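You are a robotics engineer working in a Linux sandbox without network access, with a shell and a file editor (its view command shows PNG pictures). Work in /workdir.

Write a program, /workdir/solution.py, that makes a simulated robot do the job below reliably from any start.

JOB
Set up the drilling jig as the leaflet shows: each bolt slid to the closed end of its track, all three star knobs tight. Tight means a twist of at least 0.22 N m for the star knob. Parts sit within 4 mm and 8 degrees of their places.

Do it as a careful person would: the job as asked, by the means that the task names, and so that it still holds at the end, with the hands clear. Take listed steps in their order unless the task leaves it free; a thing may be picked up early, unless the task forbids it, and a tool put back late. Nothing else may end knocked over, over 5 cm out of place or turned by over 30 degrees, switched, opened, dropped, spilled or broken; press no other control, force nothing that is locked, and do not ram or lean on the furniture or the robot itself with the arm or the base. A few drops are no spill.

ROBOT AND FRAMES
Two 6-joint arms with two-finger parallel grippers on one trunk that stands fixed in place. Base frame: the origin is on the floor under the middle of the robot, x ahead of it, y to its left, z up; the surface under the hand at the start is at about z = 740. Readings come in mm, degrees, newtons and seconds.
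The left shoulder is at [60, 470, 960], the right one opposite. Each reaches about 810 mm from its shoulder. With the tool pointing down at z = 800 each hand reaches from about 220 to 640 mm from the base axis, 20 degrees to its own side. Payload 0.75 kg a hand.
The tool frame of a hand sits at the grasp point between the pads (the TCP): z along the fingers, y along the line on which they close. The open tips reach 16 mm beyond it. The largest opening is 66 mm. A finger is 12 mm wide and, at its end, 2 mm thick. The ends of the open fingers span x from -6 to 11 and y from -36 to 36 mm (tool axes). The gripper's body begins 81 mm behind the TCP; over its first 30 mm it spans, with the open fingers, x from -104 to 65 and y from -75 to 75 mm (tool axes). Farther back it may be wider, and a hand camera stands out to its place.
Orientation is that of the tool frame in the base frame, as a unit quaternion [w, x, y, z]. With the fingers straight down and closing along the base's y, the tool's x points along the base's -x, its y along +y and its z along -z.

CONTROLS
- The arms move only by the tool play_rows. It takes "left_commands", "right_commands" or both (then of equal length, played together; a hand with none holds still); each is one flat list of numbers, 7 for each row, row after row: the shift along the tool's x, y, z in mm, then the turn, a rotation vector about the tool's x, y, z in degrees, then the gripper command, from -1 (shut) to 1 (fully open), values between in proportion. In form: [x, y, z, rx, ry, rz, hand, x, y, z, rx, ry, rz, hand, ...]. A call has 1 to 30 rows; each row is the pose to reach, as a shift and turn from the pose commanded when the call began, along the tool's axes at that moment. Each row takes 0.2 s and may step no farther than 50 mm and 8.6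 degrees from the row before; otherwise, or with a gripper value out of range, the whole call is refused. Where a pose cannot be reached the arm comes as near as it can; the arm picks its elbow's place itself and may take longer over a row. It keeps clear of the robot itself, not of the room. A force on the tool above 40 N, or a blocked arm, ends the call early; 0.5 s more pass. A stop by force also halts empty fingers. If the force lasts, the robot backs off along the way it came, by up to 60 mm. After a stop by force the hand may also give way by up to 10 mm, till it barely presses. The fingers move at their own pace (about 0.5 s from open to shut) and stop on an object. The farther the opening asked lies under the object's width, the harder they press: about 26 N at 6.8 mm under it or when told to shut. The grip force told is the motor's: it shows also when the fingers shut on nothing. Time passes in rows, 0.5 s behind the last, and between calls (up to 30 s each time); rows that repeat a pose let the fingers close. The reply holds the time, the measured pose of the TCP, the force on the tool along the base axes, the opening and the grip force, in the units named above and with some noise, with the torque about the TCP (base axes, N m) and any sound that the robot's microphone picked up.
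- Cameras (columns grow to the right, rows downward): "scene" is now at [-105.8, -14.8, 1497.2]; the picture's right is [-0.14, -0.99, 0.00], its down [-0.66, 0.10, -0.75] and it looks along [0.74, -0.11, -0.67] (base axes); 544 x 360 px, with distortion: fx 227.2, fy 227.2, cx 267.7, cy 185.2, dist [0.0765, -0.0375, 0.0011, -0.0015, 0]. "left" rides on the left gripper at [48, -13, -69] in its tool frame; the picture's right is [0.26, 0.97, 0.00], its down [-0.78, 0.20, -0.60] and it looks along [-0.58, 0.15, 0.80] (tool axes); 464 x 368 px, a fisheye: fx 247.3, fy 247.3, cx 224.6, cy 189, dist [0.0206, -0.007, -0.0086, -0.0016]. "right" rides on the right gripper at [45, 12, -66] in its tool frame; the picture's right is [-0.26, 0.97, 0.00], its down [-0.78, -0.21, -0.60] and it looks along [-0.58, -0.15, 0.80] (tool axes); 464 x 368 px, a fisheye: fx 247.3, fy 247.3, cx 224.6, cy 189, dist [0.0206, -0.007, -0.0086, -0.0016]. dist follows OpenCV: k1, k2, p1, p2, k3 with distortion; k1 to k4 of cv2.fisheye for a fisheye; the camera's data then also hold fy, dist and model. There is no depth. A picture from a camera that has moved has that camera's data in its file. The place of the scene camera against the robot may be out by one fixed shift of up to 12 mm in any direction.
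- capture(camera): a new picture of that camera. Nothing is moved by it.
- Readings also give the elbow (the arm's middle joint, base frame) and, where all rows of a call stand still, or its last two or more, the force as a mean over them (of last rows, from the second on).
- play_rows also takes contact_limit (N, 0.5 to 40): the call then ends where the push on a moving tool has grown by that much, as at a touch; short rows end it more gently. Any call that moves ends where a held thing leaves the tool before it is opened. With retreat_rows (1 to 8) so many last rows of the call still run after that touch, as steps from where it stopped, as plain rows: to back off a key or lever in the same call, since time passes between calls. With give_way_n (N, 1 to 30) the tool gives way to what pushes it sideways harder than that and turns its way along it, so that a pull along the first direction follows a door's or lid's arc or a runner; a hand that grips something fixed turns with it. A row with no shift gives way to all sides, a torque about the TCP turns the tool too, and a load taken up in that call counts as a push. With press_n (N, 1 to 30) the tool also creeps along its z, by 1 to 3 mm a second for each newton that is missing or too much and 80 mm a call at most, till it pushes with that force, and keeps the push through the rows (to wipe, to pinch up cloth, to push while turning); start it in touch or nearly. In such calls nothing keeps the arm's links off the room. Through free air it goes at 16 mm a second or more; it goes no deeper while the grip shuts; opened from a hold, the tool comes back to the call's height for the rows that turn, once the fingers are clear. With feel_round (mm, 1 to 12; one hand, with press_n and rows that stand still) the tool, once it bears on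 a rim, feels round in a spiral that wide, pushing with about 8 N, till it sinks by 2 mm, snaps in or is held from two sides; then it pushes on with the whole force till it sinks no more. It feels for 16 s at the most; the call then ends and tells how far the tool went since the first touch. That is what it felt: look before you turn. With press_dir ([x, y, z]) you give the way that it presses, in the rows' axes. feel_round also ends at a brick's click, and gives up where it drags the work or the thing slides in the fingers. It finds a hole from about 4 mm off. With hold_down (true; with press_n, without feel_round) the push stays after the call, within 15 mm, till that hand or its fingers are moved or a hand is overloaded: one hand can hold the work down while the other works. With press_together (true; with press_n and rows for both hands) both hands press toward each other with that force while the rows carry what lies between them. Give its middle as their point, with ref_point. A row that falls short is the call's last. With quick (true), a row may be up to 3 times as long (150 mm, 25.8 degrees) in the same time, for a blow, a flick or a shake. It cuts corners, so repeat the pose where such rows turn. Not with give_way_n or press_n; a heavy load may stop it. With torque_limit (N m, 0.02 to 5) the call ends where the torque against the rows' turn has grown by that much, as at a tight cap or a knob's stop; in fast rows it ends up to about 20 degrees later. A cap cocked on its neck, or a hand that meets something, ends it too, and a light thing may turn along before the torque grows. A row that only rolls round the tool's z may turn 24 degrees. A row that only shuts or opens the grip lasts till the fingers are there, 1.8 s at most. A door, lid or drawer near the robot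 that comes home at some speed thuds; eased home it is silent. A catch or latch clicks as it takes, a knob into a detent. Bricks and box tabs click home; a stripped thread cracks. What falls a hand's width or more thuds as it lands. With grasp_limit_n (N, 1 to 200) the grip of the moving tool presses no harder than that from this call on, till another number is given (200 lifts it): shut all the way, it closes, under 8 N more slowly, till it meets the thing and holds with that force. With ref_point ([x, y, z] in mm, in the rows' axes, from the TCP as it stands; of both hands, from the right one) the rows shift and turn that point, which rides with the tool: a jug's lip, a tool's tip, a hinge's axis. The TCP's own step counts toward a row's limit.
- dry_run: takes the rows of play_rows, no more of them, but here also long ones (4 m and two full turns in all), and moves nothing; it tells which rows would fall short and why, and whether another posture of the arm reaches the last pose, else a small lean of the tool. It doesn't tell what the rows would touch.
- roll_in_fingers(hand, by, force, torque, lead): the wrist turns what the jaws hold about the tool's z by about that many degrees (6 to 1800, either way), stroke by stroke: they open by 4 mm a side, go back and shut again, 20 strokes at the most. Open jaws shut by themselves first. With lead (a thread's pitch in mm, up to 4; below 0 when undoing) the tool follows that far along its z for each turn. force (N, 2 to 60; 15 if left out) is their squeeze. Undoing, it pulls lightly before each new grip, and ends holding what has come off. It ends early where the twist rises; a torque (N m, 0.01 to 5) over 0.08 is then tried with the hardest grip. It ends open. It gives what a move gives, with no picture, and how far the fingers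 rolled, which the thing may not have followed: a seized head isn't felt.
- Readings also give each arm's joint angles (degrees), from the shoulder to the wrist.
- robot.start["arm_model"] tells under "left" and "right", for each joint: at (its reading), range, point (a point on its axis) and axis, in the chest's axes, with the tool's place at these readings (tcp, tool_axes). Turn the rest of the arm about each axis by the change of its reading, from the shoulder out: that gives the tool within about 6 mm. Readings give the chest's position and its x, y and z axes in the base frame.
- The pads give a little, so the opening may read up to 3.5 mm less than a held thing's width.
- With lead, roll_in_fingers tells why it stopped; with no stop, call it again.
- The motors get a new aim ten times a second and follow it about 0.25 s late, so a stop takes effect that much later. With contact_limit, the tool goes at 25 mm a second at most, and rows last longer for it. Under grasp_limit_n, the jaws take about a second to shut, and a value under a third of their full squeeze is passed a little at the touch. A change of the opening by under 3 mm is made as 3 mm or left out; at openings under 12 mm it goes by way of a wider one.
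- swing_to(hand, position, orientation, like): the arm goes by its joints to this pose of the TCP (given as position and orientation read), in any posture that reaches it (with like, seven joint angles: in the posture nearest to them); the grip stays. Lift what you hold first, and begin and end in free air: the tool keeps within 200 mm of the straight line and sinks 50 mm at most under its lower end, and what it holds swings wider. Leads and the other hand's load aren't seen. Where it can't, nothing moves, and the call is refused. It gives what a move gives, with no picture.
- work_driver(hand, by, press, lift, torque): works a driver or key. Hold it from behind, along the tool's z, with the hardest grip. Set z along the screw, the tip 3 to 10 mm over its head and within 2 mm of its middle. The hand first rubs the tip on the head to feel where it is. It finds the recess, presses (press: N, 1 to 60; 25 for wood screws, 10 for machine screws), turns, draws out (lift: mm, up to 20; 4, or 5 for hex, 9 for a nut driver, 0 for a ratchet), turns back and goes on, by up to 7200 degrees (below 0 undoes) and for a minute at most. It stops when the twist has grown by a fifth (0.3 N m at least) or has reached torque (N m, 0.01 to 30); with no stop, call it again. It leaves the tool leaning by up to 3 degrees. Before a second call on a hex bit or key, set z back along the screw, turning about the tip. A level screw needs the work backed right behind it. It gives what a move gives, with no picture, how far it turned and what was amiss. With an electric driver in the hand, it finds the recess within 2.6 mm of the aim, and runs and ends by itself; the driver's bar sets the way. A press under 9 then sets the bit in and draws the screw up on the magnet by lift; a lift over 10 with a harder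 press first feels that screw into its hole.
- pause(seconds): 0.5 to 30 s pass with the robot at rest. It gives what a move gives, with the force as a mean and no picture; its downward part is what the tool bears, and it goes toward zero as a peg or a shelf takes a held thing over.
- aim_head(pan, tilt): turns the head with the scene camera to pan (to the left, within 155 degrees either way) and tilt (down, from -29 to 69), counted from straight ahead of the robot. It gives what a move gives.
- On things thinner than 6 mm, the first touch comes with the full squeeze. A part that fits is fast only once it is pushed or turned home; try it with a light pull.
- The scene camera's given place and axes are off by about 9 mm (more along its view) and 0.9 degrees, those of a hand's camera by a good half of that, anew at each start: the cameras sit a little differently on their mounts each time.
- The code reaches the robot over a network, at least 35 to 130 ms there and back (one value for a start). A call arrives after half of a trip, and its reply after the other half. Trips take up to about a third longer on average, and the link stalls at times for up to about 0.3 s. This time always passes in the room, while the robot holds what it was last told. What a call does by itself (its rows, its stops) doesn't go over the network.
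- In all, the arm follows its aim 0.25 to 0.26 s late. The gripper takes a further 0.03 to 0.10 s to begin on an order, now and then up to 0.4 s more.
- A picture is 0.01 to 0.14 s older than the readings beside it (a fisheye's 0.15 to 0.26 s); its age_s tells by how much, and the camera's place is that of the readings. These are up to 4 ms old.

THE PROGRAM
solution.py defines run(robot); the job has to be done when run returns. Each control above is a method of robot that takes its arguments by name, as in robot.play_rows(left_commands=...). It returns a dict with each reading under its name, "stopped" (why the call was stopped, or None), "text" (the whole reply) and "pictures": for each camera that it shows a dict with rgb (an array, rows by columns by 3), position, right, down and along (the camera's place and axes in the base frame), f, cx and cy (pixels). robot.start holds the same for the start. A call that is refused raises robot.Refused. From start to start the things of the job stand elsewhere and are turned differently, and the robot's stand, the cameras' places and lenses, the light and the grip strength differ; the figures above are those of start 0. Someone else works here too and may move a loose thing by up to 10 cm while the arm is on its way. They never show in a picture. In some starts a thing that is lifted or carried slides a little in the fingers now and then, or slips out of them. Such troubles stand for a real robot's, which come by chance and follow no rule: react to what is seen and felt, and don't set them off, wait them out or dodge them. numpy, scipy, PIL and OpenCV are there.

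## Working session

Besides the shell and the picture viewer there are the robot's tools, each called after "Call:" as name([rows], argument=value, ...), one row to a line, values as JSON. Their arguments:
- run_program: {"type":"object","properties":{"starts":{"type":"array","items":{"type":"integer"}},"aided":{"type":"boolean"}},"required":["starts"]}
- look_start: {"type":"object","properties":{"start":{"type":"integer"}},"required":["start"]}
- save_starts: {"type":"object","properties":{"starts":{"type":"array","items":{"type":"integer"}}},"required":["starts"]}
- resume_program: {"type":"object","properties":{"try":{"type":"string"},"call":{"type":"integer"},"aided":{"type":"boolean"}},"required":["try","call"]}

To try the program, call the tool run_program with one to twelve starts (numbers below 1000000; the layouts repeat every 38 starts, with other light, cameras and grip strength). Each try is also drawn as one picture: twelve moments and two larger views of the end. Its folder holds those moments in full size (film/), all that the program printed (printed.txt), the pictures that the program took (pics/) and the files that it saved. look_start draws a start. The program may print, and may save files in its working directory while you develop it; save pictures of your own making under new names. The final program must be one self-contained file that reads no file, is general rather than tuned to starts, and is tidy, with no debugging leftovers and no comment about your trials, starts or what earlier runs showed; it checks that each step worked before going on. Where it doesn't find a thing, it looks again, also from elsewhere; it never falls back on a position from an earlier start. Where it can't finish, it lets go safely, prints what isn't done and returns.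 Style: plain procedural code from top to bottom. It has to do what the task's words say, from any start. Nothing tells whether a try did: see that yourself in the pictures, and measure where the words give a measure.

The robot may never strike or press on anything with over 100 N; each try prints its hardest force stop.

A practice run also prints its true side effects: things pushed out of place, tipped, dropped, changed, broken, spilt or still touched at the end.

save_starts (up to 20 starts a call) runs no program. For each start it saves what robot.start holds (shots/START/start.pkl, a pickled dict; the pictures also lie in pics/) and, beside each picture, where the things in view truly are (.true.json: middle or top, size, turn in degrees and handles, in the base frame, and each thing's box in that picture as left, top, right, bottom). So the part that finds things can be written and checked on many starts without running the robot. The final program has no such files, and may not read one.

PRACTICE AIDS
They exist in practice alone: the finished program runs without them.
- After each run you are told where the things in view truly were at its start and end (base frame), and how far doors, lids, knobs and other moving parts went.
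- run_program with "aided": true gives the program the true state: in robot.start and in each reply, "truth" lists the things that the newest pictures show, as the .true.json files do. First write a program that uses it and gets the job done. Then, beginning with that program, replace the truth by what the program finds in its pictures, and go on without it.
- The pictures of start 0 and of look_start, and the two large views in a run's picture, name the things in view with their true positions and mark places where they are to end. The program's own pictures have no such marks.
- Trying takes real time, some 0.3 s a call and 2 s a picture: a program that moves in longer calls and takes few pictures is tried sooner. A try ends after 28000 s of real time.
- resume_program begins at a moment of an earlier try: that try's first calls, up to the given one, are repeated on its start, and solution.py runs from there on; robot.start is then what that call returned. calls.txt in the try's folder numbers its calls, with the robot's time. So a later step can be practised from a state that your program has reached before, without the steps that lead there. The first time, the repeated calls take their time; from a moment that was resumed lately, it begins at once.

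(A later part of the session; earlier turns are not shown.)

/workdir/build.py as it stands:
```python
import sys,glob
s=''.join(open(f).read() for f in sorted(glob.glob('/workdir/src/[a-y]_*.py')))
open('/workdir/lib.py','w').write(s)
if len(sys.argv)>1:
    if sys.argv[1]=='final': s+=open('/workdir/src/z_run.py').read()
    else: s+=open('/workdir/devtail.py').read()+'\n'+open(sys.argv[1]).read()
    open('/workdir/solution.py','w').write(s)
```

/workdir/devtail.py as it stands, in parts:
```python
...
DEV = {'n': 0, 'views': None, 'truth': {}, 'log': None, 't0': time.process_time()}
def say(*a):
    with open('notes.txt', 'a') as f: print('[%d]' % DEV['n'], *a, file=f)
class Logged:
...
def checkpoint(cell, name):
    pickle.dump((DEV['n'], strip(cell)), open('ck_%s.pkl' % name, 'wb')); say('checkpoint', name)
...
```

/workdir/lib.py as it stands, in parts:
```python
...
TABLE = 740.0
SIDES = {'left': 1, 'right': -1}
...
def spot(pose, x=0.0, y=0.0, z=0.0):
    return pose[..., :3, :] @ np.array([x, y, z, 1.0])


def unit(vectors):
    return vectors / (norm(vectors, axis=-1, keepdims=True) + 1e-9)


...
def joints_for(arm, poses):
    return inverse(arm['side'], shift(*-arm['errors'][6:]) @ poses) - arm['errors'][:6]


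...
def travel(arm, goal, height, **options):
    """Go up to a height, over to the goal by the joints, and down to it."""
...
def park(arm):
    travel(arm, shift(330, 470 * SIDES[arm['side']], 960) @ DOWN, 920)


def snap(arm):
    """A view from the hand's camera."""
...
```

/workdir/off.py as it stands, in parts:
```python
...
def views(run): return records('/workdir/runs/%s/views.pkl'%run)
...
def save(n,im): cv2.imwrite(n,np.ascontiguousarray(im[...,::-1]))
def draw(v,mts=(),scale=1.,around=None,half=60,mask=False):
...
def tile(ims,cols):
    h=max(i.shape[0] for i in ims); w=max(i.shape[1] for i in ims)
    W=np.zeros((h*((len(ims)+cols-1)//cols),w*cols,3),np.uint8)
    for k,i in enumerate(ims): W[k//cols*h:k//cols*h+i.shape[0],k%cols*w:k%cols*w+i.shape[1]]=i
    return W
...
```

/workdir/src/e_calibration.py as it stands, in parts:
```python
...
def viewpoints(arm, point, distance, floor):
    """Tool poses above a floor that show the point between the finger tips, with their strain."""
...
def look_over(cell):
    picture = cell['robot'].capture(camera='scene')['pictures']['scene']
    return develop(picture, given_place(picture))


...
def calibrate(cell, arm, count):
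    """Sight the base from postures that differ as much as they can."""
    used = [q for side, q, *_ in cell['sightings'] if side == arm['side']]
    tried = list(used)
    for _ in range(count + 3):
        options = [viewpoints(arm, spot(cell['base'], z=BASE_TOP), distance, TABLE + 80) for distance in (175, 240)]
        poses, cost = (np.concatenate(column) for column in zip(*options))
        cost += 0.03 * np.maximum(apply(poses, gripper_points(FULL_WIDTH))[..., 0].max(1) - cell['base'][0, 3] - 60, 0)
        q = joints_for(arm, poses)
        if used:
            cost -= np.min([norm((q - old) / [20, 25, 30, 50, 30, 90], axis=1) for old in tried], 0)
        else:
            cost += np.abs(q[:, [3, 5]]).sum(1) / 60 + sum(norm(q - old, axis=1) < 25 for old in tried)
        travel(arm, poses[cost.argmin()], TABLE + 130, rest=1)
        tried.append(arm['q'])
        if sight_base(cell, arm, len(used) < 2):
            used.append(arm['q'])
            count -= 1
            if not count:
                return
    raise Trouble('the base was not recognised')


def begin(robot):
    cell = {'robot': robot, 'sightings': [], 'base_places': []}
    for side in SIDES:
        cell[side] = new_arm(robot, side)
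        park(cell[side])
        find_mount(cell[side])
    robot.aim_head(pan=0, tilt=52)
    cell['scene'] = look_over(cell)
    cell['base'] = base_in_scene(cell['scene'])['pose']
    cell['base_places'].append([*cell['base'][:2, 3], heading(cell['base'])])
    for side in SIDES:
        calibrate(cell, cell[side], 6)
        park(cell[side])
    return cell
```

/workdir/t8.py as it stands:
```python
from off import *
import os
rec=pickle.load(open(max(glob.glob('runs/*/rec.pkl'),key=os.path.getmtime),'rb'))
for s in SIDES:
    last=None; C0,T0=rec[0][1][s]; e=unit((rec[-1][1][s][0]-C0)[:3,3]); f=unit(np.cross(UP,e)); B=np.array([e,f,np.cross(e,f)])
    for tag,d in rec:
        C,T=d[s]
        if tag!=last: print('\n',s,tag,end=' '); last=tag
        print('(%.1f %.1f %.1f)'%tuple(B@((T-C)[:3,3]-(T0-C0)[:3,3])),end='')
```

Call:
run_program(starts=[1], aided=true)

```text
start 1: the program ran to its end; ended at 116 s after 83 calls; force stops 0; side effects: none; picture: runs/015_start1/film.png
truly, at the start (base frame, mm): jig base middle [555.0, 80.0, 753.0], turned -90.0 degrees; backing insert middle [445.0, -380.0, 745.0], turned 4.0 degrees; jig fence middle [500.0, -169.0, 765.0], turned 180.0 degrees; fence stop middle [516.0, -296.0, 760.0], turned 159.0 degrees; track bolt middle [411.0, 339.0, 769.0], turned -32.0 degrees; track bolt middle [456.0, 385.0, 769.0], turned 44.0 degrees; track bolt middle [590.0, 322.0, 769.0], turned -90.0 degrees; star knob middle [442.0, 292.0, 767.0], turned 83.0 degrees; star knob middle [515.0, 398.0, 767.0], turned 90.0 degrees; star knob middle [574.0, 396.0, 767.0], turned 67.0 degrees; knob board middle [515.0, 360.0, 744.0], turned -90.0 degrees
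truly, at the end (base frame, mm): jig base middle [476.0, 103.0, 753.0], turned -88.0 degrees; backing insert middle [445.0, -380.0, 745.0], turned 4.0 degrees; jig fence middle [500.0, -169.0, 765.0], turned 180.0 degrees; fence stop middle [516.0, -296.0, 760.0], turned 159.0 degrees; track bolt middle [411.0, 339.0, 769.0], turned -32.0 degrees; track bolt middle [456.0, 385.0, 769.0], turned 44.0 degrees; track bolt middle [590.0, 322.0, 769.0], turned -90.0 degrees; star knob middle [442.0, 292.0, 767.0], turned 83.0 degrees; star knob middle [515.0, 398.0, 767.0], turned 90.0 degrees; star knob middle [574.0, 396.0, 767.0], turned 67.0 degrees; fence board middle [500.0, -220.0, 761.0], turned -90.0 degrees; knob board middle [515.0, 360.0, 744.0], turned -90.0 degrees; leaflet middle [817.0, 155.0, 873.0], turned -87.0 degrees
```

```bash
cd /workdir; python t8.py
```

```text
 left go (0.0 0.0 0.0)
 left 10x.04 (-0.4 0.1 -0.4)(-0.6 0.2 -0.4)(-0.8 0.2 -0.5)(-1.1 0.1 -0.9)(-0.6 0.7 -2.7)(0.2 1.4 -2.7)(-0.0 1.4 -2.7)(-0.3 1.3 -2.7)(-0.5 1.1 -2.7)(-0.1 1.6 -2.1)(-0.2 1.3 -1.9)(-0.5 0.9 -1.9)(-0.6 0.9 -2.0)(-0.7 0.8 -2.1)
 left 1x.15 (-0.9 0.8 -2.2)(-0.9 1.1 -2.2)(-0.7 0.6 -2.2)(-0.7 0.6 -2.3)(-0.2 0.9 -2.4)(-0.2 0.8 -2.5)(-0.3 0.8 -2.5)(-0.4 0.9 -2.6)(-0.4 0.9 -2.7)(-0.4 -0.1 -2.7)(-0.5 0.1 -2.8)(-0.6 0.1 -2.9)(-0.7 0.3 -3.0)(-0.7 0.1 -3.1)(-0.8 0.2 -3.2)(-1.0 0.2 -3.4)(-1.1 0.3 -3.5)(-1.2 0.4 -3.5)(-1.2 0.4 -3.6)(-0.0 1.5 -3.7)
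 left 1x.4 (-0.2 1.5 -3.6)(-0.4 1.4 -3.6)(-0.2 1.5 -3.6)(-0.0 1.5 -3.6)(-0.1 1.5 -3.4)(-0.2 1.5 -3.4)(-0.5 1.4 -3.4)(-0.7 1.1 -3.6)(-0.5 0.9 -3.4)(-0.7 0.9 -3.4)(-1.0 1.0 -3.5)(-0.9 1.3 -3.6)(-1.2 1.3 -3.6)(-0.1 2.1 -3.6)(0.3 2.3 -3.7)(0.0 2.3 -3.7)(-0.3 2.2 -3.7)(-0.1 2.0 -3.8)(0.1 2.1 -3.7)(-0.4 2.1 -3.7)
 left 5x.15 (-0.8 1.3 -3.6)(-1.3 1.4 -3.7)(-0.8 1.6 -3.7)(-0.5 1.7 -3.8)(-0.9 1.6 -3.9)(-0.7 1.6 -4.0)(-0.3 1.4 -3.9)(-0.9 1.2 -4.0)(-0.8 1.9 -4.9)(-1.0 2.1 -4.9)(-0.9 1.8 -4.9)(-0.1 3.9 -4.9)
 left 1x1.5 (-0.6 3.5 -4.9)(0.5 2.6 -4.9)(-0.4 2.6 -4.7)(-1.6 2.4 -4.6)(-0.3 2.4 -4.8)(-0.4 2.6 -4.8)(-1.3 2.4 -4.6)(-0.2 2.2 -4.8)(-0.8 2.1 -4.8)(-0.9 2.1 -4.6)(-0.9 2.2 -4.6)(-2.1 2.1 -4.6)
 right go (0.0 0.0 0.0)
 right 10x.04 (-0.3 -0.0 -1.1)(-0.4 0.2 -1.6)(-0.3 0.6 -2.8)(0.5 1.1 -4.2)(3.1 1.0 -5.3)(2.3 0.9 -5.2)(1.8 1.1 -5.3)(1.5 1.2 -5.4)(0.6 1.6 -5.5)(0.6 1.8 -5.8)(0.4 1.8 -5.8)(0.8 1.6 -6.3)(1.5 1.7 -6.2)(2.0 1.9 -6.3)
 right 1x.15 (1.8 1.9 -6.3)(1.5 1.8 -6.3)(1.4 1.8 -6.2)(1.1 1.8 -6.2)(1.0 1.9 -6.1)(0.8 1.9 -6.1)(1.8 1.9 -6.1)(1.6 1.9 -6.1)(1.4 1.9 -6.0)(1.3 2.0 -6.1)(1.1 2.0 -6.1)(1.0 2.0 -6.1)(0.8 2.0 -6.1)(0.7 2.1 -6.2)(1.7 1.8 -6.4)(1.5 1.8 -6.4)(1.3 1.7 -6.3)(1.1 1.8 -6.3)(0.8 1.8 -6.2)(0.7 1.8 -6.2)
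 right 1x.4 (1.1 1.7 -6.0)(0.7 1.7 -6.0)(0.3 1.8 -6.0)(0.6 2.1 -6.1)(0.3 2.1 -6.1)(-0.1 2.2 -6.1)(0.1 2.1 -6.1)(0.5 2.1 -6.3)(0.2 2.1 -6.4)(0.7 1.8 -6.4)(0.3 1.9 -6.4)(0.7 2.0 -6.4)(0.4 2.1 -6.4)(0.6 2.2 -6.5)(0.4 2.3 -6.5)(0.4 2.3 -6.4)(0.2 2.4 -6.4)(-0.3 2.4 -6.4)(0.0 2.3 -6.5)(-0.4 2.3 -6.5)
 right 5x.15 (-0.5 2.4 -6.6)(-0.7 2.5 -6.6)(-1.0 2.4 -6.7)(1.0 2.4 -6.5)(0.7 2.4 -6.5)(-0.0 2.4 -6.4)(-0.8 2.4 -6.4)(-0.8 2.2 -6.7)(-1.0 2.4 -6.5)(-0.4 2.7 -6.7)(0.1 2.2 -6.6)(0.1 2.4 -6.6)
 right 1x1.5 (-0.5 2.7 -6.7)(-1.4 2.7 -6.8)(0.1 2.5 -6.4)(-1.0 2.5 -6.5)(-0.2 2.7 -6.6)(-1.1 2.6 -6.6)(1.1 2.6 -6.6)(0.6 2.8 -6.6)(-0.0 2.7 -6.6)(-1.0 2.4 -6.6)(-1.5 2.5 -6.9)(-0.7 2.4 -6.5)
```

```bash
cd /workdir; sed -i 's/calibrate(cell, cell\[side\], 6)/calibrate(cell, cell[side], 4)/' src/e_calibration.py; sed -i "s/travel(arm, poses\[cost.argmin()\], TABLE + 130, rest=1)/travel(arm, poses[cost.argmin()], TABLE + 130, rest=2)/" src/e_calibration.py
python - <<'E'
s=open('/workdir/src/e_calibration.py').read()
s=s.replace("norm((q - old) / [20, 25, 30, 50, 30, 90], axis=1)","norm((q - old) / [20, 25, 30, 50, 30, 150], axis=1)")
open('/workdir/src/e_calibration.py','w').write(s)
E
cat > x1.py <<'E'
def run(robot):
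    robot=Logged(robot)
    cell=begin(robot); checkpoint(cell,'cal'); T={}
    def add():
        for t in DEV['truth']: T[(t['name'],)+tuple(np.round(np.array(t['centre'])/20))]=t
    look_over(cell); add()
    for side,names in (('left',('track bolt','star knob')),('right',('fence stop','backing insert'))):
        arm=cell[side]; s=SIDES[side]; DEV['tag']='survey'
        for x,y in ((380,240),(500,240),(620,240),(620,410),(500,410),(380,410)):
            p=np.array([x,s*y,750.]); poses,cost=viewpoints(arm,p,235,TABLE+80); q=joints_for(arm,poses); d=unit(spot(poses@arm['mount'])-p)
            travel(arm,poses[(cost+np.abs(q[:,[3,5]]).sum(1)/80+3*np.abs(d[:,2]-.93)).argmin()],TABLE+130,rest=2); snap(arm); add()
        for t in [t for t in T.values() if t['name'] in names]:
            DEV['tag']=t; p=np.array(t['centre'])
            o=[viewpoints(arm,p,d,TABLE+55) for d in (135,150,175)]; poses=np.concatenate([a for a,b in o]); cost=np.concatenate([b+k for k,(a,b) in enumerate(o)])
            if not len(cost): say('no view',t); continue
            dirs=unit(spot(poses@arm['mount'])-p); used=[]; q=joints_for(arm,poses)
            for k in range(3):
                c=cost*.15+np.abs(q-arm['q']).max(1)/400+1.5*np.abs(dirs[:,2]-.8)-(np.minimum(np.min([norm(dirs-u,axis=1) for u in used],0),.7) if used else 0)
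                i=c.argmin(); used.append(dirs[i]); travel(arm,poses[i],TABLE+90,rest=2); snap(arm)
        park(arm)
    pickle.dump(list(T.values()),open('things.pkl','wb'))
E
python build.py x1.py
```

```text
(no output)
```

Call:
run_program(starts=[38,41,50,52,58,60,61,62,64,69,70,73], aided=true)

```text
start 38: the program ran to its end; ended at 208 s after 102 calls; force stops 0; side effects: none; picture: runs/016_start38/film.png
truly, at the start (base frame, mm): jig base middle [531.0, -34.0, 753.0], turned 87.0 degrees; backing insert middle [409.0, -420.0, 754.0], turned -8.0 degrees; jig fence middle [483.0, -289.0, 765.0], turned -178.0 degrees; fence stop middle [511.0, -519.0, 751.0], turned -95.0 degrees; track bolt middle [440.0, 172.0, 769.0], turned -90.0 degrees; track bolt middle [515.0, 172.0, 769.0], turned -90.0 degrees; track bolt middle [590.0, 172.0, 769.0], turned -90.0 degrees; star knob middle [426.0, 297.0, 757.0], turned -13.0 degrees; star knob middle [515.0, 247.0, 767.0], turned 90.0 degrees; star knob middle [579.0, 290.0, 758.0], turned -119.0 degrees; fence board middle [503.0, -375.0, 761.0], turned -92.0 degrees; knob board middle [515.0, 210.0, 744.0], turned -90.0 degrees; leaflet middle [800.0, -150.0, 873.0], turned -96.0 degrees
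truly, at the end (base frame, mm): jig base middle [531.0, -34.0, 753.0], turned 87.0 degrees; backing insert middle [409.0, -420.0, 754.0], turned -8.0 degrees; jig fence middle [483.0, -289.0, 765.0], turned -178.0 degrees; fence stop middle [511.0, -519.0, 751.0], turned -95.0 degrees; track bolt middle [440.0, 172.0, 769.0], turned -90.0 degrees; track bolt middle [515.0, 172.0, 769.0], turned -90.0 degrees; track bolt middle [590.0, 172.0, 769.0], turned -90.0 degrees; star knob middle [426.0, 297.0, 757.0], turned -13.0 degrees; star knob middle [515.0, 247.0, 767.0], turned 90.0 degrees; star knob middle [579.0, 290.0, 758.0], turned -119.0 degrees; fence board middle [503.0, -375.0, 761.0], turned -92.0 degrees; knob board middle [515.0, 210.0, 744.0], turned -90.0 degrees

start 41: the program ran to its end; ended at 205 s after 102 calls; force stops 0; side effects: none; picture: runs/016_start41/film.png
truly, at the start (base frame, mm): jig base middle [418.0, 74.0, 753.0], turned 84.0 degrees; backing insert middle [452.0, -295.0, 754.0], turned -114.0 degrees; jig fence middle [450.0, -169.0, 765.0], turned -180.0 degrees; fence stop middle [365.0, -377.0, 751.0], turned 97.0 degrees; track bolt middle [362.0, 458.0, 745.0], turned -90.0 degrees; track bolt middle [465.0, 323.0, 769.0], turned -90.0 degrees; track bolt middle [515.0, 322.0, 769.0], turned -113.0 degrees; star knob middle [406.0, 389.0, 767.0], turned 8.0 degrees; star knob middle [465.0, 398.0, 767.0], turned 90.0 degrees; star knob middle [540.0, 398.0, 767.0], turned 90.0 degrees; fence board middle [450.0, -220.0, 761.0], turned -90.0 degrees; knob board middle [465.0, 360.0, 744.0], turned -90.0 degrees
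truly, at the end (base frame, mm): jig base middle [418.0, 74.0, 753.0], turned 84.0 degrees; backing insert middle [452.0, -295.0, 754.0], turned -114.0 degrees; jig fence middle [450.0, -169.0, 765.0], turned -180.0 degrees; fence stop middle [365.0, -377.0, 751.0], turned 97.0 degrees; track bolt middle [362.0, 458.0, 745.0], turned -90.0 degrees; track bolt middle [465.0, 323.0, 769.0], turned -90.0 degrees; track bolt middle [515.0, 322.0, 769.0], turned -113.0 degrees; star knob middle [406.0, 389.0, 767.0], turned 8.0 degrees; star knob middle [465.0, 398.0, 767.0], turned 90.0 degrees; star knob middle [540.0, 398.0, 767.0], turned 90.0 degrees; knob board middle [465.0, 360.0, 744.0], turned -90.0 degrees; fence board middle [450.0, -220.0, 761.0], turned -90.0 degrees

start 50: the program ran to its end; ended at 223 s after 105 calls; force stops 0; side effects: none; picture: runs/016_start50/film.png
truly, at the start (base frame, mm): jig base middle [476.0, -71.0, 753.0], turned -27.0 degrees; backing insert middle [490.0, -435.0, 754.0], turned -136.0 degrees; jig fence middle [492.0, -321.0, 765.0], turned 178.0 degrees; fence stop middle [612.0, -440.0, 760.0], turned 49.0 degrees; track bolt middle [369.0, 223.0, 745.0], turned -179.0 degrees; track bolt middle [501.0, 166.0, 769.0], turned -25.0 degrees; track bolt middle [620.0, 292.0, 760.0], turned -149.0 degrees; star knob middle [448.0, 354.0, 758.0], turned 172.0 degrees; star knob middle [515.0, 224.0, 767.0], turned -158.0 degrees; star knob middle [590.0, 248.0, 767.0], turned 90.0 degrees; fence board middle [491.0, -371.0, 761.0], turned -92.0 degrees; knob board middle [515.0, 210.0, 744.0], turned -90.0 degrees
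truly, at the end (base frame, mm): jig base middle [476.0, -71.0, 753.0], turned -27.0 degrees; backing insert middle [490.0, -435.0, 754.0], turned -136.0 degrees; jig fence middle [492.0, -321.0, 765.0], turned 178.0 degrees; fence stop middle [612.0, -440.0, 760.0], turned 49.0 degrees; track bolt middle [369.0, 223.0, 745.0], turned -179.0 degrees; track bolt middle [501.0, 166.0, 769.0], turned -25.0 degrees; track bolt middle [620.0, 292.0, 760.0], turned -149.0 degrees; star knob middle [448.0, 354.0, 758.0], turned 172.0 degrees; star knob middle [515.0, 224.0, 767.0], turned -158.0 degrees; star knob middle [590.0, 248.0, 767.0], turned 90.0 degrees; fence board middle [491.0, -371.0, 761.0], turned -92.0 degrees; knob board middle [515.0, 210.0, 744.0], turned -90.0 degrees

start 52: the program ran to its end; ended at 220 s after 103 calls; force stops 0; side effects: none; picture: runs/016_start52/film.png
truly, at the start (base frame, mm): jig base middle [465.0, 12.0, 753.0], turned 89.0 degrees; backing insert middle [488.0, -479.0, 745.0], turned 150.0 degrees; jig fence middle [522.0, -281.0, 765.0], turned -173.0 degrees; fence stop middle [511.0, -383.0, 760.0], turned -110.0 degrees; track bolt middle [373.0, 225.0, 745.0], turned 173.0 degrees; track bolt middle [515.0, 223.0, 769.0], turned -90.0 degrees; track bolt middle [590.0, 223.0, 769.0], turned -90.0 degrees; star knob middle [392.0, 344.0, 758.0], turned -19.0 degrees; star knob middle [515.0, 298.0, 767.0], turned 90.0 degrees; star knob middle [598.0, 295.0, 767.0], turned -94.0 degrees; knob board middle [515.0, 260.0, 744.0], turned -90.0 degrees
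truly, at the end (base frame, mm): jig base middle [465.0, 12.0, 753.0], turned 89.0 degrees; backing insert middle [488.0, -479.0, 745.0], turned 150.0 degrees; jig fence middle [522.0, -281.0, 765.0], turned -173.0 degrees; fence stop middle [511.0, -383.0, 760.0], turned -110.0 degrees; track bolt middle [373.0, 225.0, 745.0], turned 173.0 degrees; track bolt middle [515.0, 223.0, 769.0], turned -90.0 degrees; track bolt middle [590.0, 223.0, 769.0], turned -90.0 degrees; star knob middle [392.0, 344.0, 758.0], turned -19.0 degrees; star knob middle [515.0, 298.0, 767.0], turned 90.0 degrees; star knob middle [598.0, 295.0, 767.0], turned -94.0 degrees; fence board middle [500.0, -320.0, 761.0], turned -90.0 degrees; knob board middle [515.0, 260.0, 744.0], turned -90.0 degrees

start 58: the program ran to its end; ended at 214 s after 104 calls; force stops 0; side effects: none; picture: runs/016_start58/film.png
truly, at the start (base frame, mm): jig base middle [528.0, 46.0, 753.0], turned 5.0 degrees; backing insert middle [451.0, -363.0, 745.0], turned -73.0 degrees; jig fence middle [500.0, -169.0, 765.0], turned -180.0 degrees; fence stop middle [561.0, -366.0, 751.0], turned -133.0 degrees; track bolt middle [391.0, 366.0, 760.0], turned -131.0 degrees; track bolt middle [502.0, 333.0, 769.0], turned 54.0 degrees; track bolt middle [590.0, 322.0, 769.0], turned -90.0 degrees; star knob middle [430.0, 499.0, 758.0], turned 75.0 degrees; star knob middle [454.0, 298.0, 767.0], turned -7.0 degrees; star knob middle [642.0, 500.0, 758.0], turned 91.0 degrees; knob board middle [515.0, 360.0, 744.0], turned -90.0 degrees; fence board middle [500.0, -220.0, 761.0], turned -90.0 degrees
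truly, at the end (base frame, mm): jig base middle [528.0, 46.0, 753.0], turned 5.0 degrees; backing insert middle [451.0, -363.0, 745.0], turned -73.0 degrees; jig fence middle [500.0, -169.0, 765.0], turned -180.0 degrees; fence stop middle [561.0, -366.0, 751.0], turned -133.0 degrees; track bolt middle [391.0, 366.0, 760.0], turned -131.0 degrees; track bolt middle [502.0, 333.0, 769.0], turned 54.0 degrees; track bolt middle [590.0, 322.0, 769.0], turned -90.0 degrees; star knob middle [430.0, 499.0, 758.0], turned 75.0 degrees; star knob middle [454.0, 298.0, 767.0], turned -7.0 degrees; star knob middle [642.0, 500.0, 758.0], turned 91.0 degrees; knob board middle [515.0, 360.0, 744.0], turned -90.0 degrees; fence board middle [500.0, -220.0, 761.0], turned -90.0 degrees

start 60: the program ran to its end; ended at 211 s after 105 calls; force stops 0; side effects: none; picture: runs/016_start60/film.png
truly, at the start (base frame, mm): jig base middle [456.0, 63.0, 753.0], turned -167.0 degrees; backing insert middle [351.0, -260.0, 754.0], turned -129.0 degrees; jig fence middle [450.0, -169.0, 765.0], turned 180.0 degrees; fence stop middle [364.0, -360.0, 751.0], turned 10.0 degrees; track bolt middle [390.0, 322.0, 769.0], turned -90.0 degrees; track bolt middle [443.0, 313.0, 769.0], turned -69.0 degrees; track bolt middle [540.0, 322.0, 769.0], turned -90.0 degrees; star knob middle [363.0, 407.0, 767.0], turned -77.0 degrees; star knob middle [465.0, 398.0, 767.0], turned 90.0 degrees; star knob middle [526.0, 494.0, 758.0], turned -74.0 degrees; knob board middle [465.0, 360.0, 744.0], turned -90.0 degrees; fence board middle [450.0, -220.0, 761.0], turned -90.0 degrees
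truly, at the end (base frame, mm): jig base middle [456.0, 63.0, 753.0], turned -167.0 degrees; backing insert middle [351.0, -260.0, 754.0], turned -129.0 degrees; jig fence middle [450.0, -169.0, 765.0], turned 180.0 degrees; fence stop middle [364.0, -360.0, 751.0], turned 10.0 degrees; track bolt middle [390.0, 322.0, 769.0], turned -90.0 degrees; track bolt middle [443.0, 313.0, 769.0], turned -69.0 degrees; track bolt middle [540.0, 322.0, 769.0], turned -90.0 degrees; star knob middle [363.0, 407.0, 767.0], turned -77.0 degrees; star knob middle [465.0, 398.0, 767.0], turned 90.0 degrees; star knob middle [526.0, 494.0, 758.0], turned -74.0 degrees; knob board middle [465.0, 360.0, 744.0], turned -90.0 degrees; fence board middle [450.0, -220.0, 761.0], turned -90.0 degrees

start 61: the program ran to its end; ended at 211 s after 104 calls; force stops 0; side effects: none; picture: runs/016_start61/film.png
truly, at the start (base frame, mm): jig base middle [522.0, -35.0, 753.0], turned -175.0 degrees; backing insert middle [422.0, -405.0, 754.0], turned 51.0 degrees; jig fence middle [550.0, -269.0, 765.0], turned 180.0 degrees; fence stop middle [508.0, -450.0, 758.0], turned 29.0 degrees; track bolt middle [490.0, 223.0, 769.0], turned -90.0 degrees; track bolt middle [565.0, 223.0, 769.0], turned -90.0 degrees; track bolt middle [640.0, 223.0, 769.0], turned -90.0 degrees; star knob middle [488.0, 278.0, 767.0], turned 57.0 degrees; star knob middle [565.0, 298.0, 767.0], turned 90.0 degrees; star knob middle [640.0, 298.0, 767.0], turned 90.0 degrees; knob board middle [565.0, 260.0, 744.0], turned -90.0 degrees
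truly, at the end (base frame, mm): jig base middle [522.0, -35.0, 753.0], turned -175.0 degrees; backing insert middle [422.0, -405.0, 754.0], turned 51.0 degrees; jig fence middle [550.0, -269.0, 765.0], turned 180.0 degrees; fence stop middle [508.0, -450.0, 758.0], turned 29.0 degrees; track bolt middle [490.0, 223.0, 769.0], turned -90.0 degrees; track bolt middle [565.0, 223.0, 769.0], turned -90.0 degrees; track bolt middle [640.0, 223.0, 769.0], turned -90.0 degrees; star knob middle [488.0, 278.0, 767.0], turned 57.0 degrees; star knob middle [565.0, 298.0, 767.0], turned 90.0 degrees; star knob middle [640.0, 298.0, 767.0], turned 90.0 degrees; fence board middle [550.0, -320.0, 761.0], turned -90.0 degrees; knob board middle [565.0, 260.0, 744.0], turned -90.0 degrees

start 62: the program ran to its end; ended at 201 s after 101 calls; force stops 0; side effects: none; picture: runs/016_start62/film.png
truly, at the start (base frame, mm): jig base middle [499.0, 25.0, 753.0], turned -109.0 degrees; backing insert middle [426.0, -411.0, 745.0], turned 100.0 degrees; jig fence middle [476.0, -229.0, 765.0], turned 4.0 degrees; fence stop middle [491.0, -353.0, 760.0], turned 70.0 degrees; track bolt middle [364.0, 314.0, 748.0], turned 84.0 degrees; track bolt middle [515.0, 273.0, 769.0], turned -90.0 degrees; track bolt middle [576.0, 265.0, 769.0], turned 118.0 degrees; star knob middle [440.0, 348.0, 767.0], turned 90.0 degrees; star knob middle [515.0, 348.0, 767.0], turned 90.0 degrees; star knob middle [605.0, 467.0, 758.0], turned 81.0 degrees; knob board middle [515.0, 310.0, 744.0], turned -90.0 degrees; fence board middle [500.0, -270.0, 761.0], turned -90.0 degrees
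truly, at the end (base frame, mm): jig base middle [499.0, 25.0, 753.0], turned -109.0 degrees; backing insert middle [426.0, -411.0, 745.0], turned 100.0 degrees; jig fence middle [476.0, -229.0, 765.0], turned 4.0 degrees; fence stop middle [491.0, -353.0, 760.0], turned 70.0 degrees; track bolt middle [364.0, 314.0, 748.0], turned 84.0 degrees; track bolt middle [515.0, 273.0, 769.0], turned -90.0 degrees; track bolt middle [576.0, 265.0, 769.0], turned 118.0 degrees; star knob middle [440.0, 348.0, 767.0], turned 90.0 degrees; star knob middle [515.0, 348.0, 767.0], turned 90.0 degrees; star knob middle [605.0, 467.0, 758.0], turned 81.0 degrees; knob board middle [515.0, 310.0, 744.0], turned -90.0 degrees; fence board middle [500.0, -270.0, 761.0], turned -90.0 degrees

start 64: the program ran to its end; ended at 202 s after 102 calls; force stops 0; side effects: none; picture: runs/016_start64/film.png
truly, at the start (base frame, mm): jig base middle [464.0, -46.0, 753.0], turned -93.0 degrees; backing insert middle [605.0, -527.0, 745.0], turned 145.0 degrees; jig fence middle [500.0, -319.0, 765.0], turned -180.0 degrees; fence stop middle [630.0, -428.0, 760.0], turned -49.0 degrees; track bolt middle [422.0, 251.0, 769.0], turned -30.0 degrees; track bolt middle [515.0, 173.0, 769.0], turned -90.0 degrees; track bolt middle [590.0, 173.0, 769.0], turned -90.0 degrees; star knob middle [391.0, 154.0, 758.0], turned 62.0 degrees; star knob middle [515.0, 248.0, 767.0], turned 90.0 degrees; star knob middle [613.0, 356.0, 758.0], turned -110.0 degrees; knob board middle [515.0, 210.0, 744.0], turned -90.0 degrees; fence board middle [500.0, -370.0, 761.0], turned -90.0 degrees
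truly, at the end (base frame, mm): jig base middle [464.0, -46.0, 753.0], turned -93.0 degrees; backing insert middle [605.0, -527.0, 745.0], turned 145.0 degrees; jig fence middle [500.0, -319.0, 765.0], turned -180.0 degrees; fence stop middle [630.0, -428.0, 760.0], turned -49.0 degrees; track bolt middle [422.0, 251.0, 769.0], turned -30.0 degrees; track bolt middle [515.0, 173.0, 769.0], turned -90.0 degrees; track bolt middle [590.0, 173.0, 769.0], turned -90.0 degrees; star knob middle [391.0, 154.0, 758.0], turned 62.0 degrees; star knob middle [515.0, 248.0, 767.0], turned 90.0 degrees; star knob middle [613.0, 356.0, 758.0], turned -110.0 degrees; fence board middle [500.0, -370.0, 761.0], turned -90.0 degrees; knob board middle [515.0, 210.0, 744.0], turned -90.0 degrees

start 69: the program ran to its end; ended at 200 s after 100 calls; force stops 0; side effects: none; picture: runs/016_start69/film.png
truly, at the start (base frame, mm): jig base middle [487.0, 42.0, 753.0], turned -92.0 degrees; backing insert middle [369.0, -310.0, 754.0], turned 68.0 degrees; jig fence middle [522.0, -219.0, 765.0], turned 171.0 degrees; fence stop middle [574.0, -416.0, 763.0], turned -2.0 degrees; track bolt middle [371.0, 280.0, 748.0], turned 99.0 degrees; track bolt middle [478.0, 287.0, 769.0], turned -171.0 degrees; track bolt middle [565.0, 261.0, 769.0], turned 87.0 degrees; star knob middle [355.0, 235.0, 758.0], turned -176.0 degrees; star knob middle [466.0, 363.0, 767.0], turned -91.0 degrees; star knob middle [590.0, 346.0, 767.0], turned 95.0 degrees; knob board middle [518.0, 302.0, 744.0], turned -85.0 degrees; fence board middle [515.0, -269.0, 761.0], turned -99.0 degrees
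truly, at the end (base frame, mm): jig base middle [487.0, 42.0, 753.0], turned -92.0 degrees; backing insert middle [369.0, -310.0, 754.0], turned 68.0 degrees; jig fence middle [522.0, -219.0, 765.0], turned 171.0 degrees; fence stop middle [574.0, -416.0, 763.0], turned -2.0 degrees; track bolt middle [371.0, 280.0, 748.0], turned 99.0 degrees; track bolt middle [478.0, 287.0, 769.0], turned -171.0 degrees; track bolt middle [565.0, 261.0, 769.0], turned 87.0 degrees; star knob middle [355.0, 235.0, 758.0], turned -176.0 degrees; star knob middle [466.0, 363.0, 767.0], turned -91.0 degrees; star knob middle [590.0, 346.0, 767.0], turned 95.0 degrees; knob board middle [518.0, 302.0, 744.0], turned -85.0 degrees; fence board middle [515.0, -269.0, 761.0], turned -99.0 degrees

start 70: the program ran to its end; ended at 202 s after 103 calls; force stops 0; side effects: none; picture: runs/016_start70/film.png
truly, at the start (base frame, mm): jig base middle [480.0, 77.0, 753.0], turned 57.0 degrees; backing insert middle [348.0, -283.0, 754.0], turned -87.0 degrees; jig fence middle [500.0, -169.0, 765.0], turned -180.0 degrees; fence stop middle [545.0, -357.0, 758.0], turned -6.0 degrees; track bolt middle [459.0, 316.0, 769.0], turned 33.0 degrees; track bolt middle [524.0, 322.0, 769.0], turned -89.0 degrees; track bolt middle [583.0, 323.0, 769.0], turned -22.0 degrees; star knob middle [431.0, 440.0, 758.0], turned 173.0 degrees; star knob middle [510.0, 412.0, 767.0], turned 171.0 degrees; star knob middle [598.0, 398.0, 767.0], turned 91.0 degrees; knob board middle [523.0, 359.0, 744.0], turned -89.0 degrees; fence board middle [500.0, -220.0, 761.0], turned -90.0 degrees
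truly, at the end (base frame, mm): jig base middle [480.0, 77.0, 753.0], turned 57.0 degrees; backing insert middle [348.0, -283.0, 754.0], turned -87.0 degrees; jig fence middle [500.0, -169.0, 765.0], turned -180.0 degrees; fence stop middle [545.0, -357.0, 758.0], turned -6.0 degrees; track bolt middle [459.0, 316.0, 769.0], turned 33.0 degrees; track bolt middle [524.0, 322.0, 769.0], turned -89.0 degrees; track bolt middle [583.0, 323.0, 769.0], turned -22.0 degrees; star knob middle [431.0, 440.0, 758.0], turned 173.0 degrees; star knob middle [510.0, 412.0, 767.0], turned 171.0 degrees; star knob middle [598.0, 398.0, 767.0], turned 91.0 degrees; knob board middle [523.0, 359.0, 744.0], turned -89.0 degrees; fence board middle [500.0, -220.0, 761.0], turned -90.0 degrees

start 73: the program ran to its end; ended at 210 s after 103 calls; force stops 0; side effects: none; picture: runs/016_start73/film.png
truly, at the start (base frame, mm): jig base middle [567.0, 80.0, 753.0], turned 3.0 degrees; backing insert middle [420.0, -324.0, 754.0], turned 108.0 degrees; jig fence middle [543.0, -219.0, 765.0], turned 180.0 degrees; fence stop middle [591.0, -386.0, 755.0], turned -143.0 degrees; track bolt middle [423.0, 270.0, 748.0], turned 90.0 degrees; track bolt middle [565.0, 273.0, 769.0], turned -90.0 degrees; track bolt middle [640.0, 273.0, 769.0], turned -90.0 degrees; star knob middle [397.0, 374.0, 758.0], turned 147.0 degrees; star knob middle [538.0, 360.0, 767.0], turned -50.0 degrees; star knob middle [749.0, 358.0, 758.0], turned 145.0 degrees; knob board middle [565.0, 310.0, 744.0], turned -90.0 degrees; fence board middle [543.0, -269.0, 761.0], turned -90.0 degrees
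truly, at the end (base frame, mm): jig base middle [567.0, 80.0, 753.0], turned 3.0 degrees; backing insert middle [420.0, -324.0, 754.0], turned 108.0 degrees; jig fence middle [543.0, -219.0, 765.0], turned 180.0 degrees; fence stop middle [591.0, -386.0, 755.0], turned -143.0 degrees; track bolt middle [423.0, 270.0, 748.0], turned 90.0 degrees; track bolt middle [565.0, 273.0, 769.0], turned -90.0 degrees; track bolt middle [640.0, 273.0, 769.0], turned -90.0 degrees; star knob middle [397.0, 374.0, 758.0], turned 147.0 degrees; star knob middle [538.0, 360.0, 767.0], turned -50.0 degrees; star knob middle [749.0, 358.0, 758.0], turned 145.0 degrees; knob board middle [565.0, 310.0, 744.0], turned -90.0 degrees; fence board middle [543.0, -269.0, 761.0], turned -90.0 degrees
```

```bash
cd /workdir; for d in runs/016*; do ls -l --time-style=+%T $d | grep -E 'solution|ck_cal|things' | awk '{printf "%s ",$6}'; echo $d $(cat $d/notes.txt); done
```

```text
05:27:35 05:26:06 05:31:00 runs/016_start38 [26] checkpoint cal
05:27:10 05:25:38 05:30:35 runs/016_start41 [27] checkpoint cal
05:27:56 05:26:06 05:31:12 runs/016_start50 [30] checkpoint cal
05:28:27 05:26:42 05:31:39 runs/016_start52 [28] checkpoint cal
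05:28:20 05:26:42 05:31:36 runs/016_start58 [28] checkpoint cal
05:28:31 05:26:42 05:31:36 runs/016_start60 [30] checkpoint cal
05:27:12 05:25:38 05:30:42 runs/016_start61 [28] checkpoint cal
05:27:38 05:26:07 05:30:57 runs/016_start62 [26] checkpoint cal
05:27:37 05:26:05 05:30:43 runs/016_start64 [27] checkpoint cal
05:27:00 05:25:37 05:30:32 runs/016_start69 [25] checkpoint cal
05:28:20 05:26:42 05:31:25 runs/016_start70 [28] checkpoint cal
05:27:16 05:25:38 05:30:44 runs/016_start73 [27] checkpoint cal
```

```bash
cd /workdir; cat > t8.py <<'E'
from off import *
ims=[]
for run,name,cond in (('016_start62','star knob',lambda t:t['tilt']>100),('016_start38','star knob',lambda t:30<t['tilt']<100),('016_start62','track bolt',lambda t:t['tilt']>30),('016_start69','fence stop',lambda t:True),('016_start62','fence stop',lambda t:True),('016_start73','track bolt',lambda t:t['tilt']>30)):
    V=[v for v in views(run) if isinstance(v['tag'],dict) and v['tag']['name']==name and cond(v['tag'])][:3]
    print(run,V[0]['tag'],[v['n'] for v in V])
    h=55 if name!='track bolt' else 44
    ims+=[draw(v,(),110/h,v['tag']['centre'],h) for v in V]
save('tmp/a.png',tile(ims,6))
E
python t8.py | cut -c1-200
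```

```text
016_start62 {'name': 'star knob', 'centre': [605.0, 467.0, 758.0], 'size': [39.0, 37.0, 37.0], 'yaw': 81.0, 'tilt': 180, 'foot_top_z': [740.0, 777.0]} [71, 73, 75]
016_start38 {'name': 'star knob', 'centre': [426.0, 297.0, 757.0], 'size': [39.0, 37.0, 37.0], 'yaw': -13.0, 'tilt': 69, 'foot_top_z': [726.0, 788.0]} [59, 61, 63]
016_start62 {'name': 'track bolt', 'centre': [364.0, 314.0, 748.0], 'size': [12.0, 22.0, 40.0], 'yaw': 84.0, 'tilt': 101, 'foot_top_z': [733.0, 762.0]} [41, 43, 45]
016_start69 {'name': 'fence stop', 'centre': [574.0, -416.0, 763.0], 'size': [36.0, 45.0, 48.0], 'yaw': -2.0, 'tilt': 90, 'foot_top_z': [740.0, 785.0]} [95, 97, 99]
016_start62 {'name': 'fence stop', 'centre': [491.0, -353.0, 760.0], 'size': [36.0, 45.0, 48.0], 'yaw': 70.0, 'tilt': 44, 'foot_top_z': [727.0, 793.0]} [96, 98, 100]
016_start73 {'name': 'track bolt', 'centre': [423.0, 270.0, 748.0], 'size': [12.0, 22.0, 40.0], 'yaw': 90.0, 'tilt': 101, 'foot_top_z': [733.0, 762.0]} [42, 44, 46]
```

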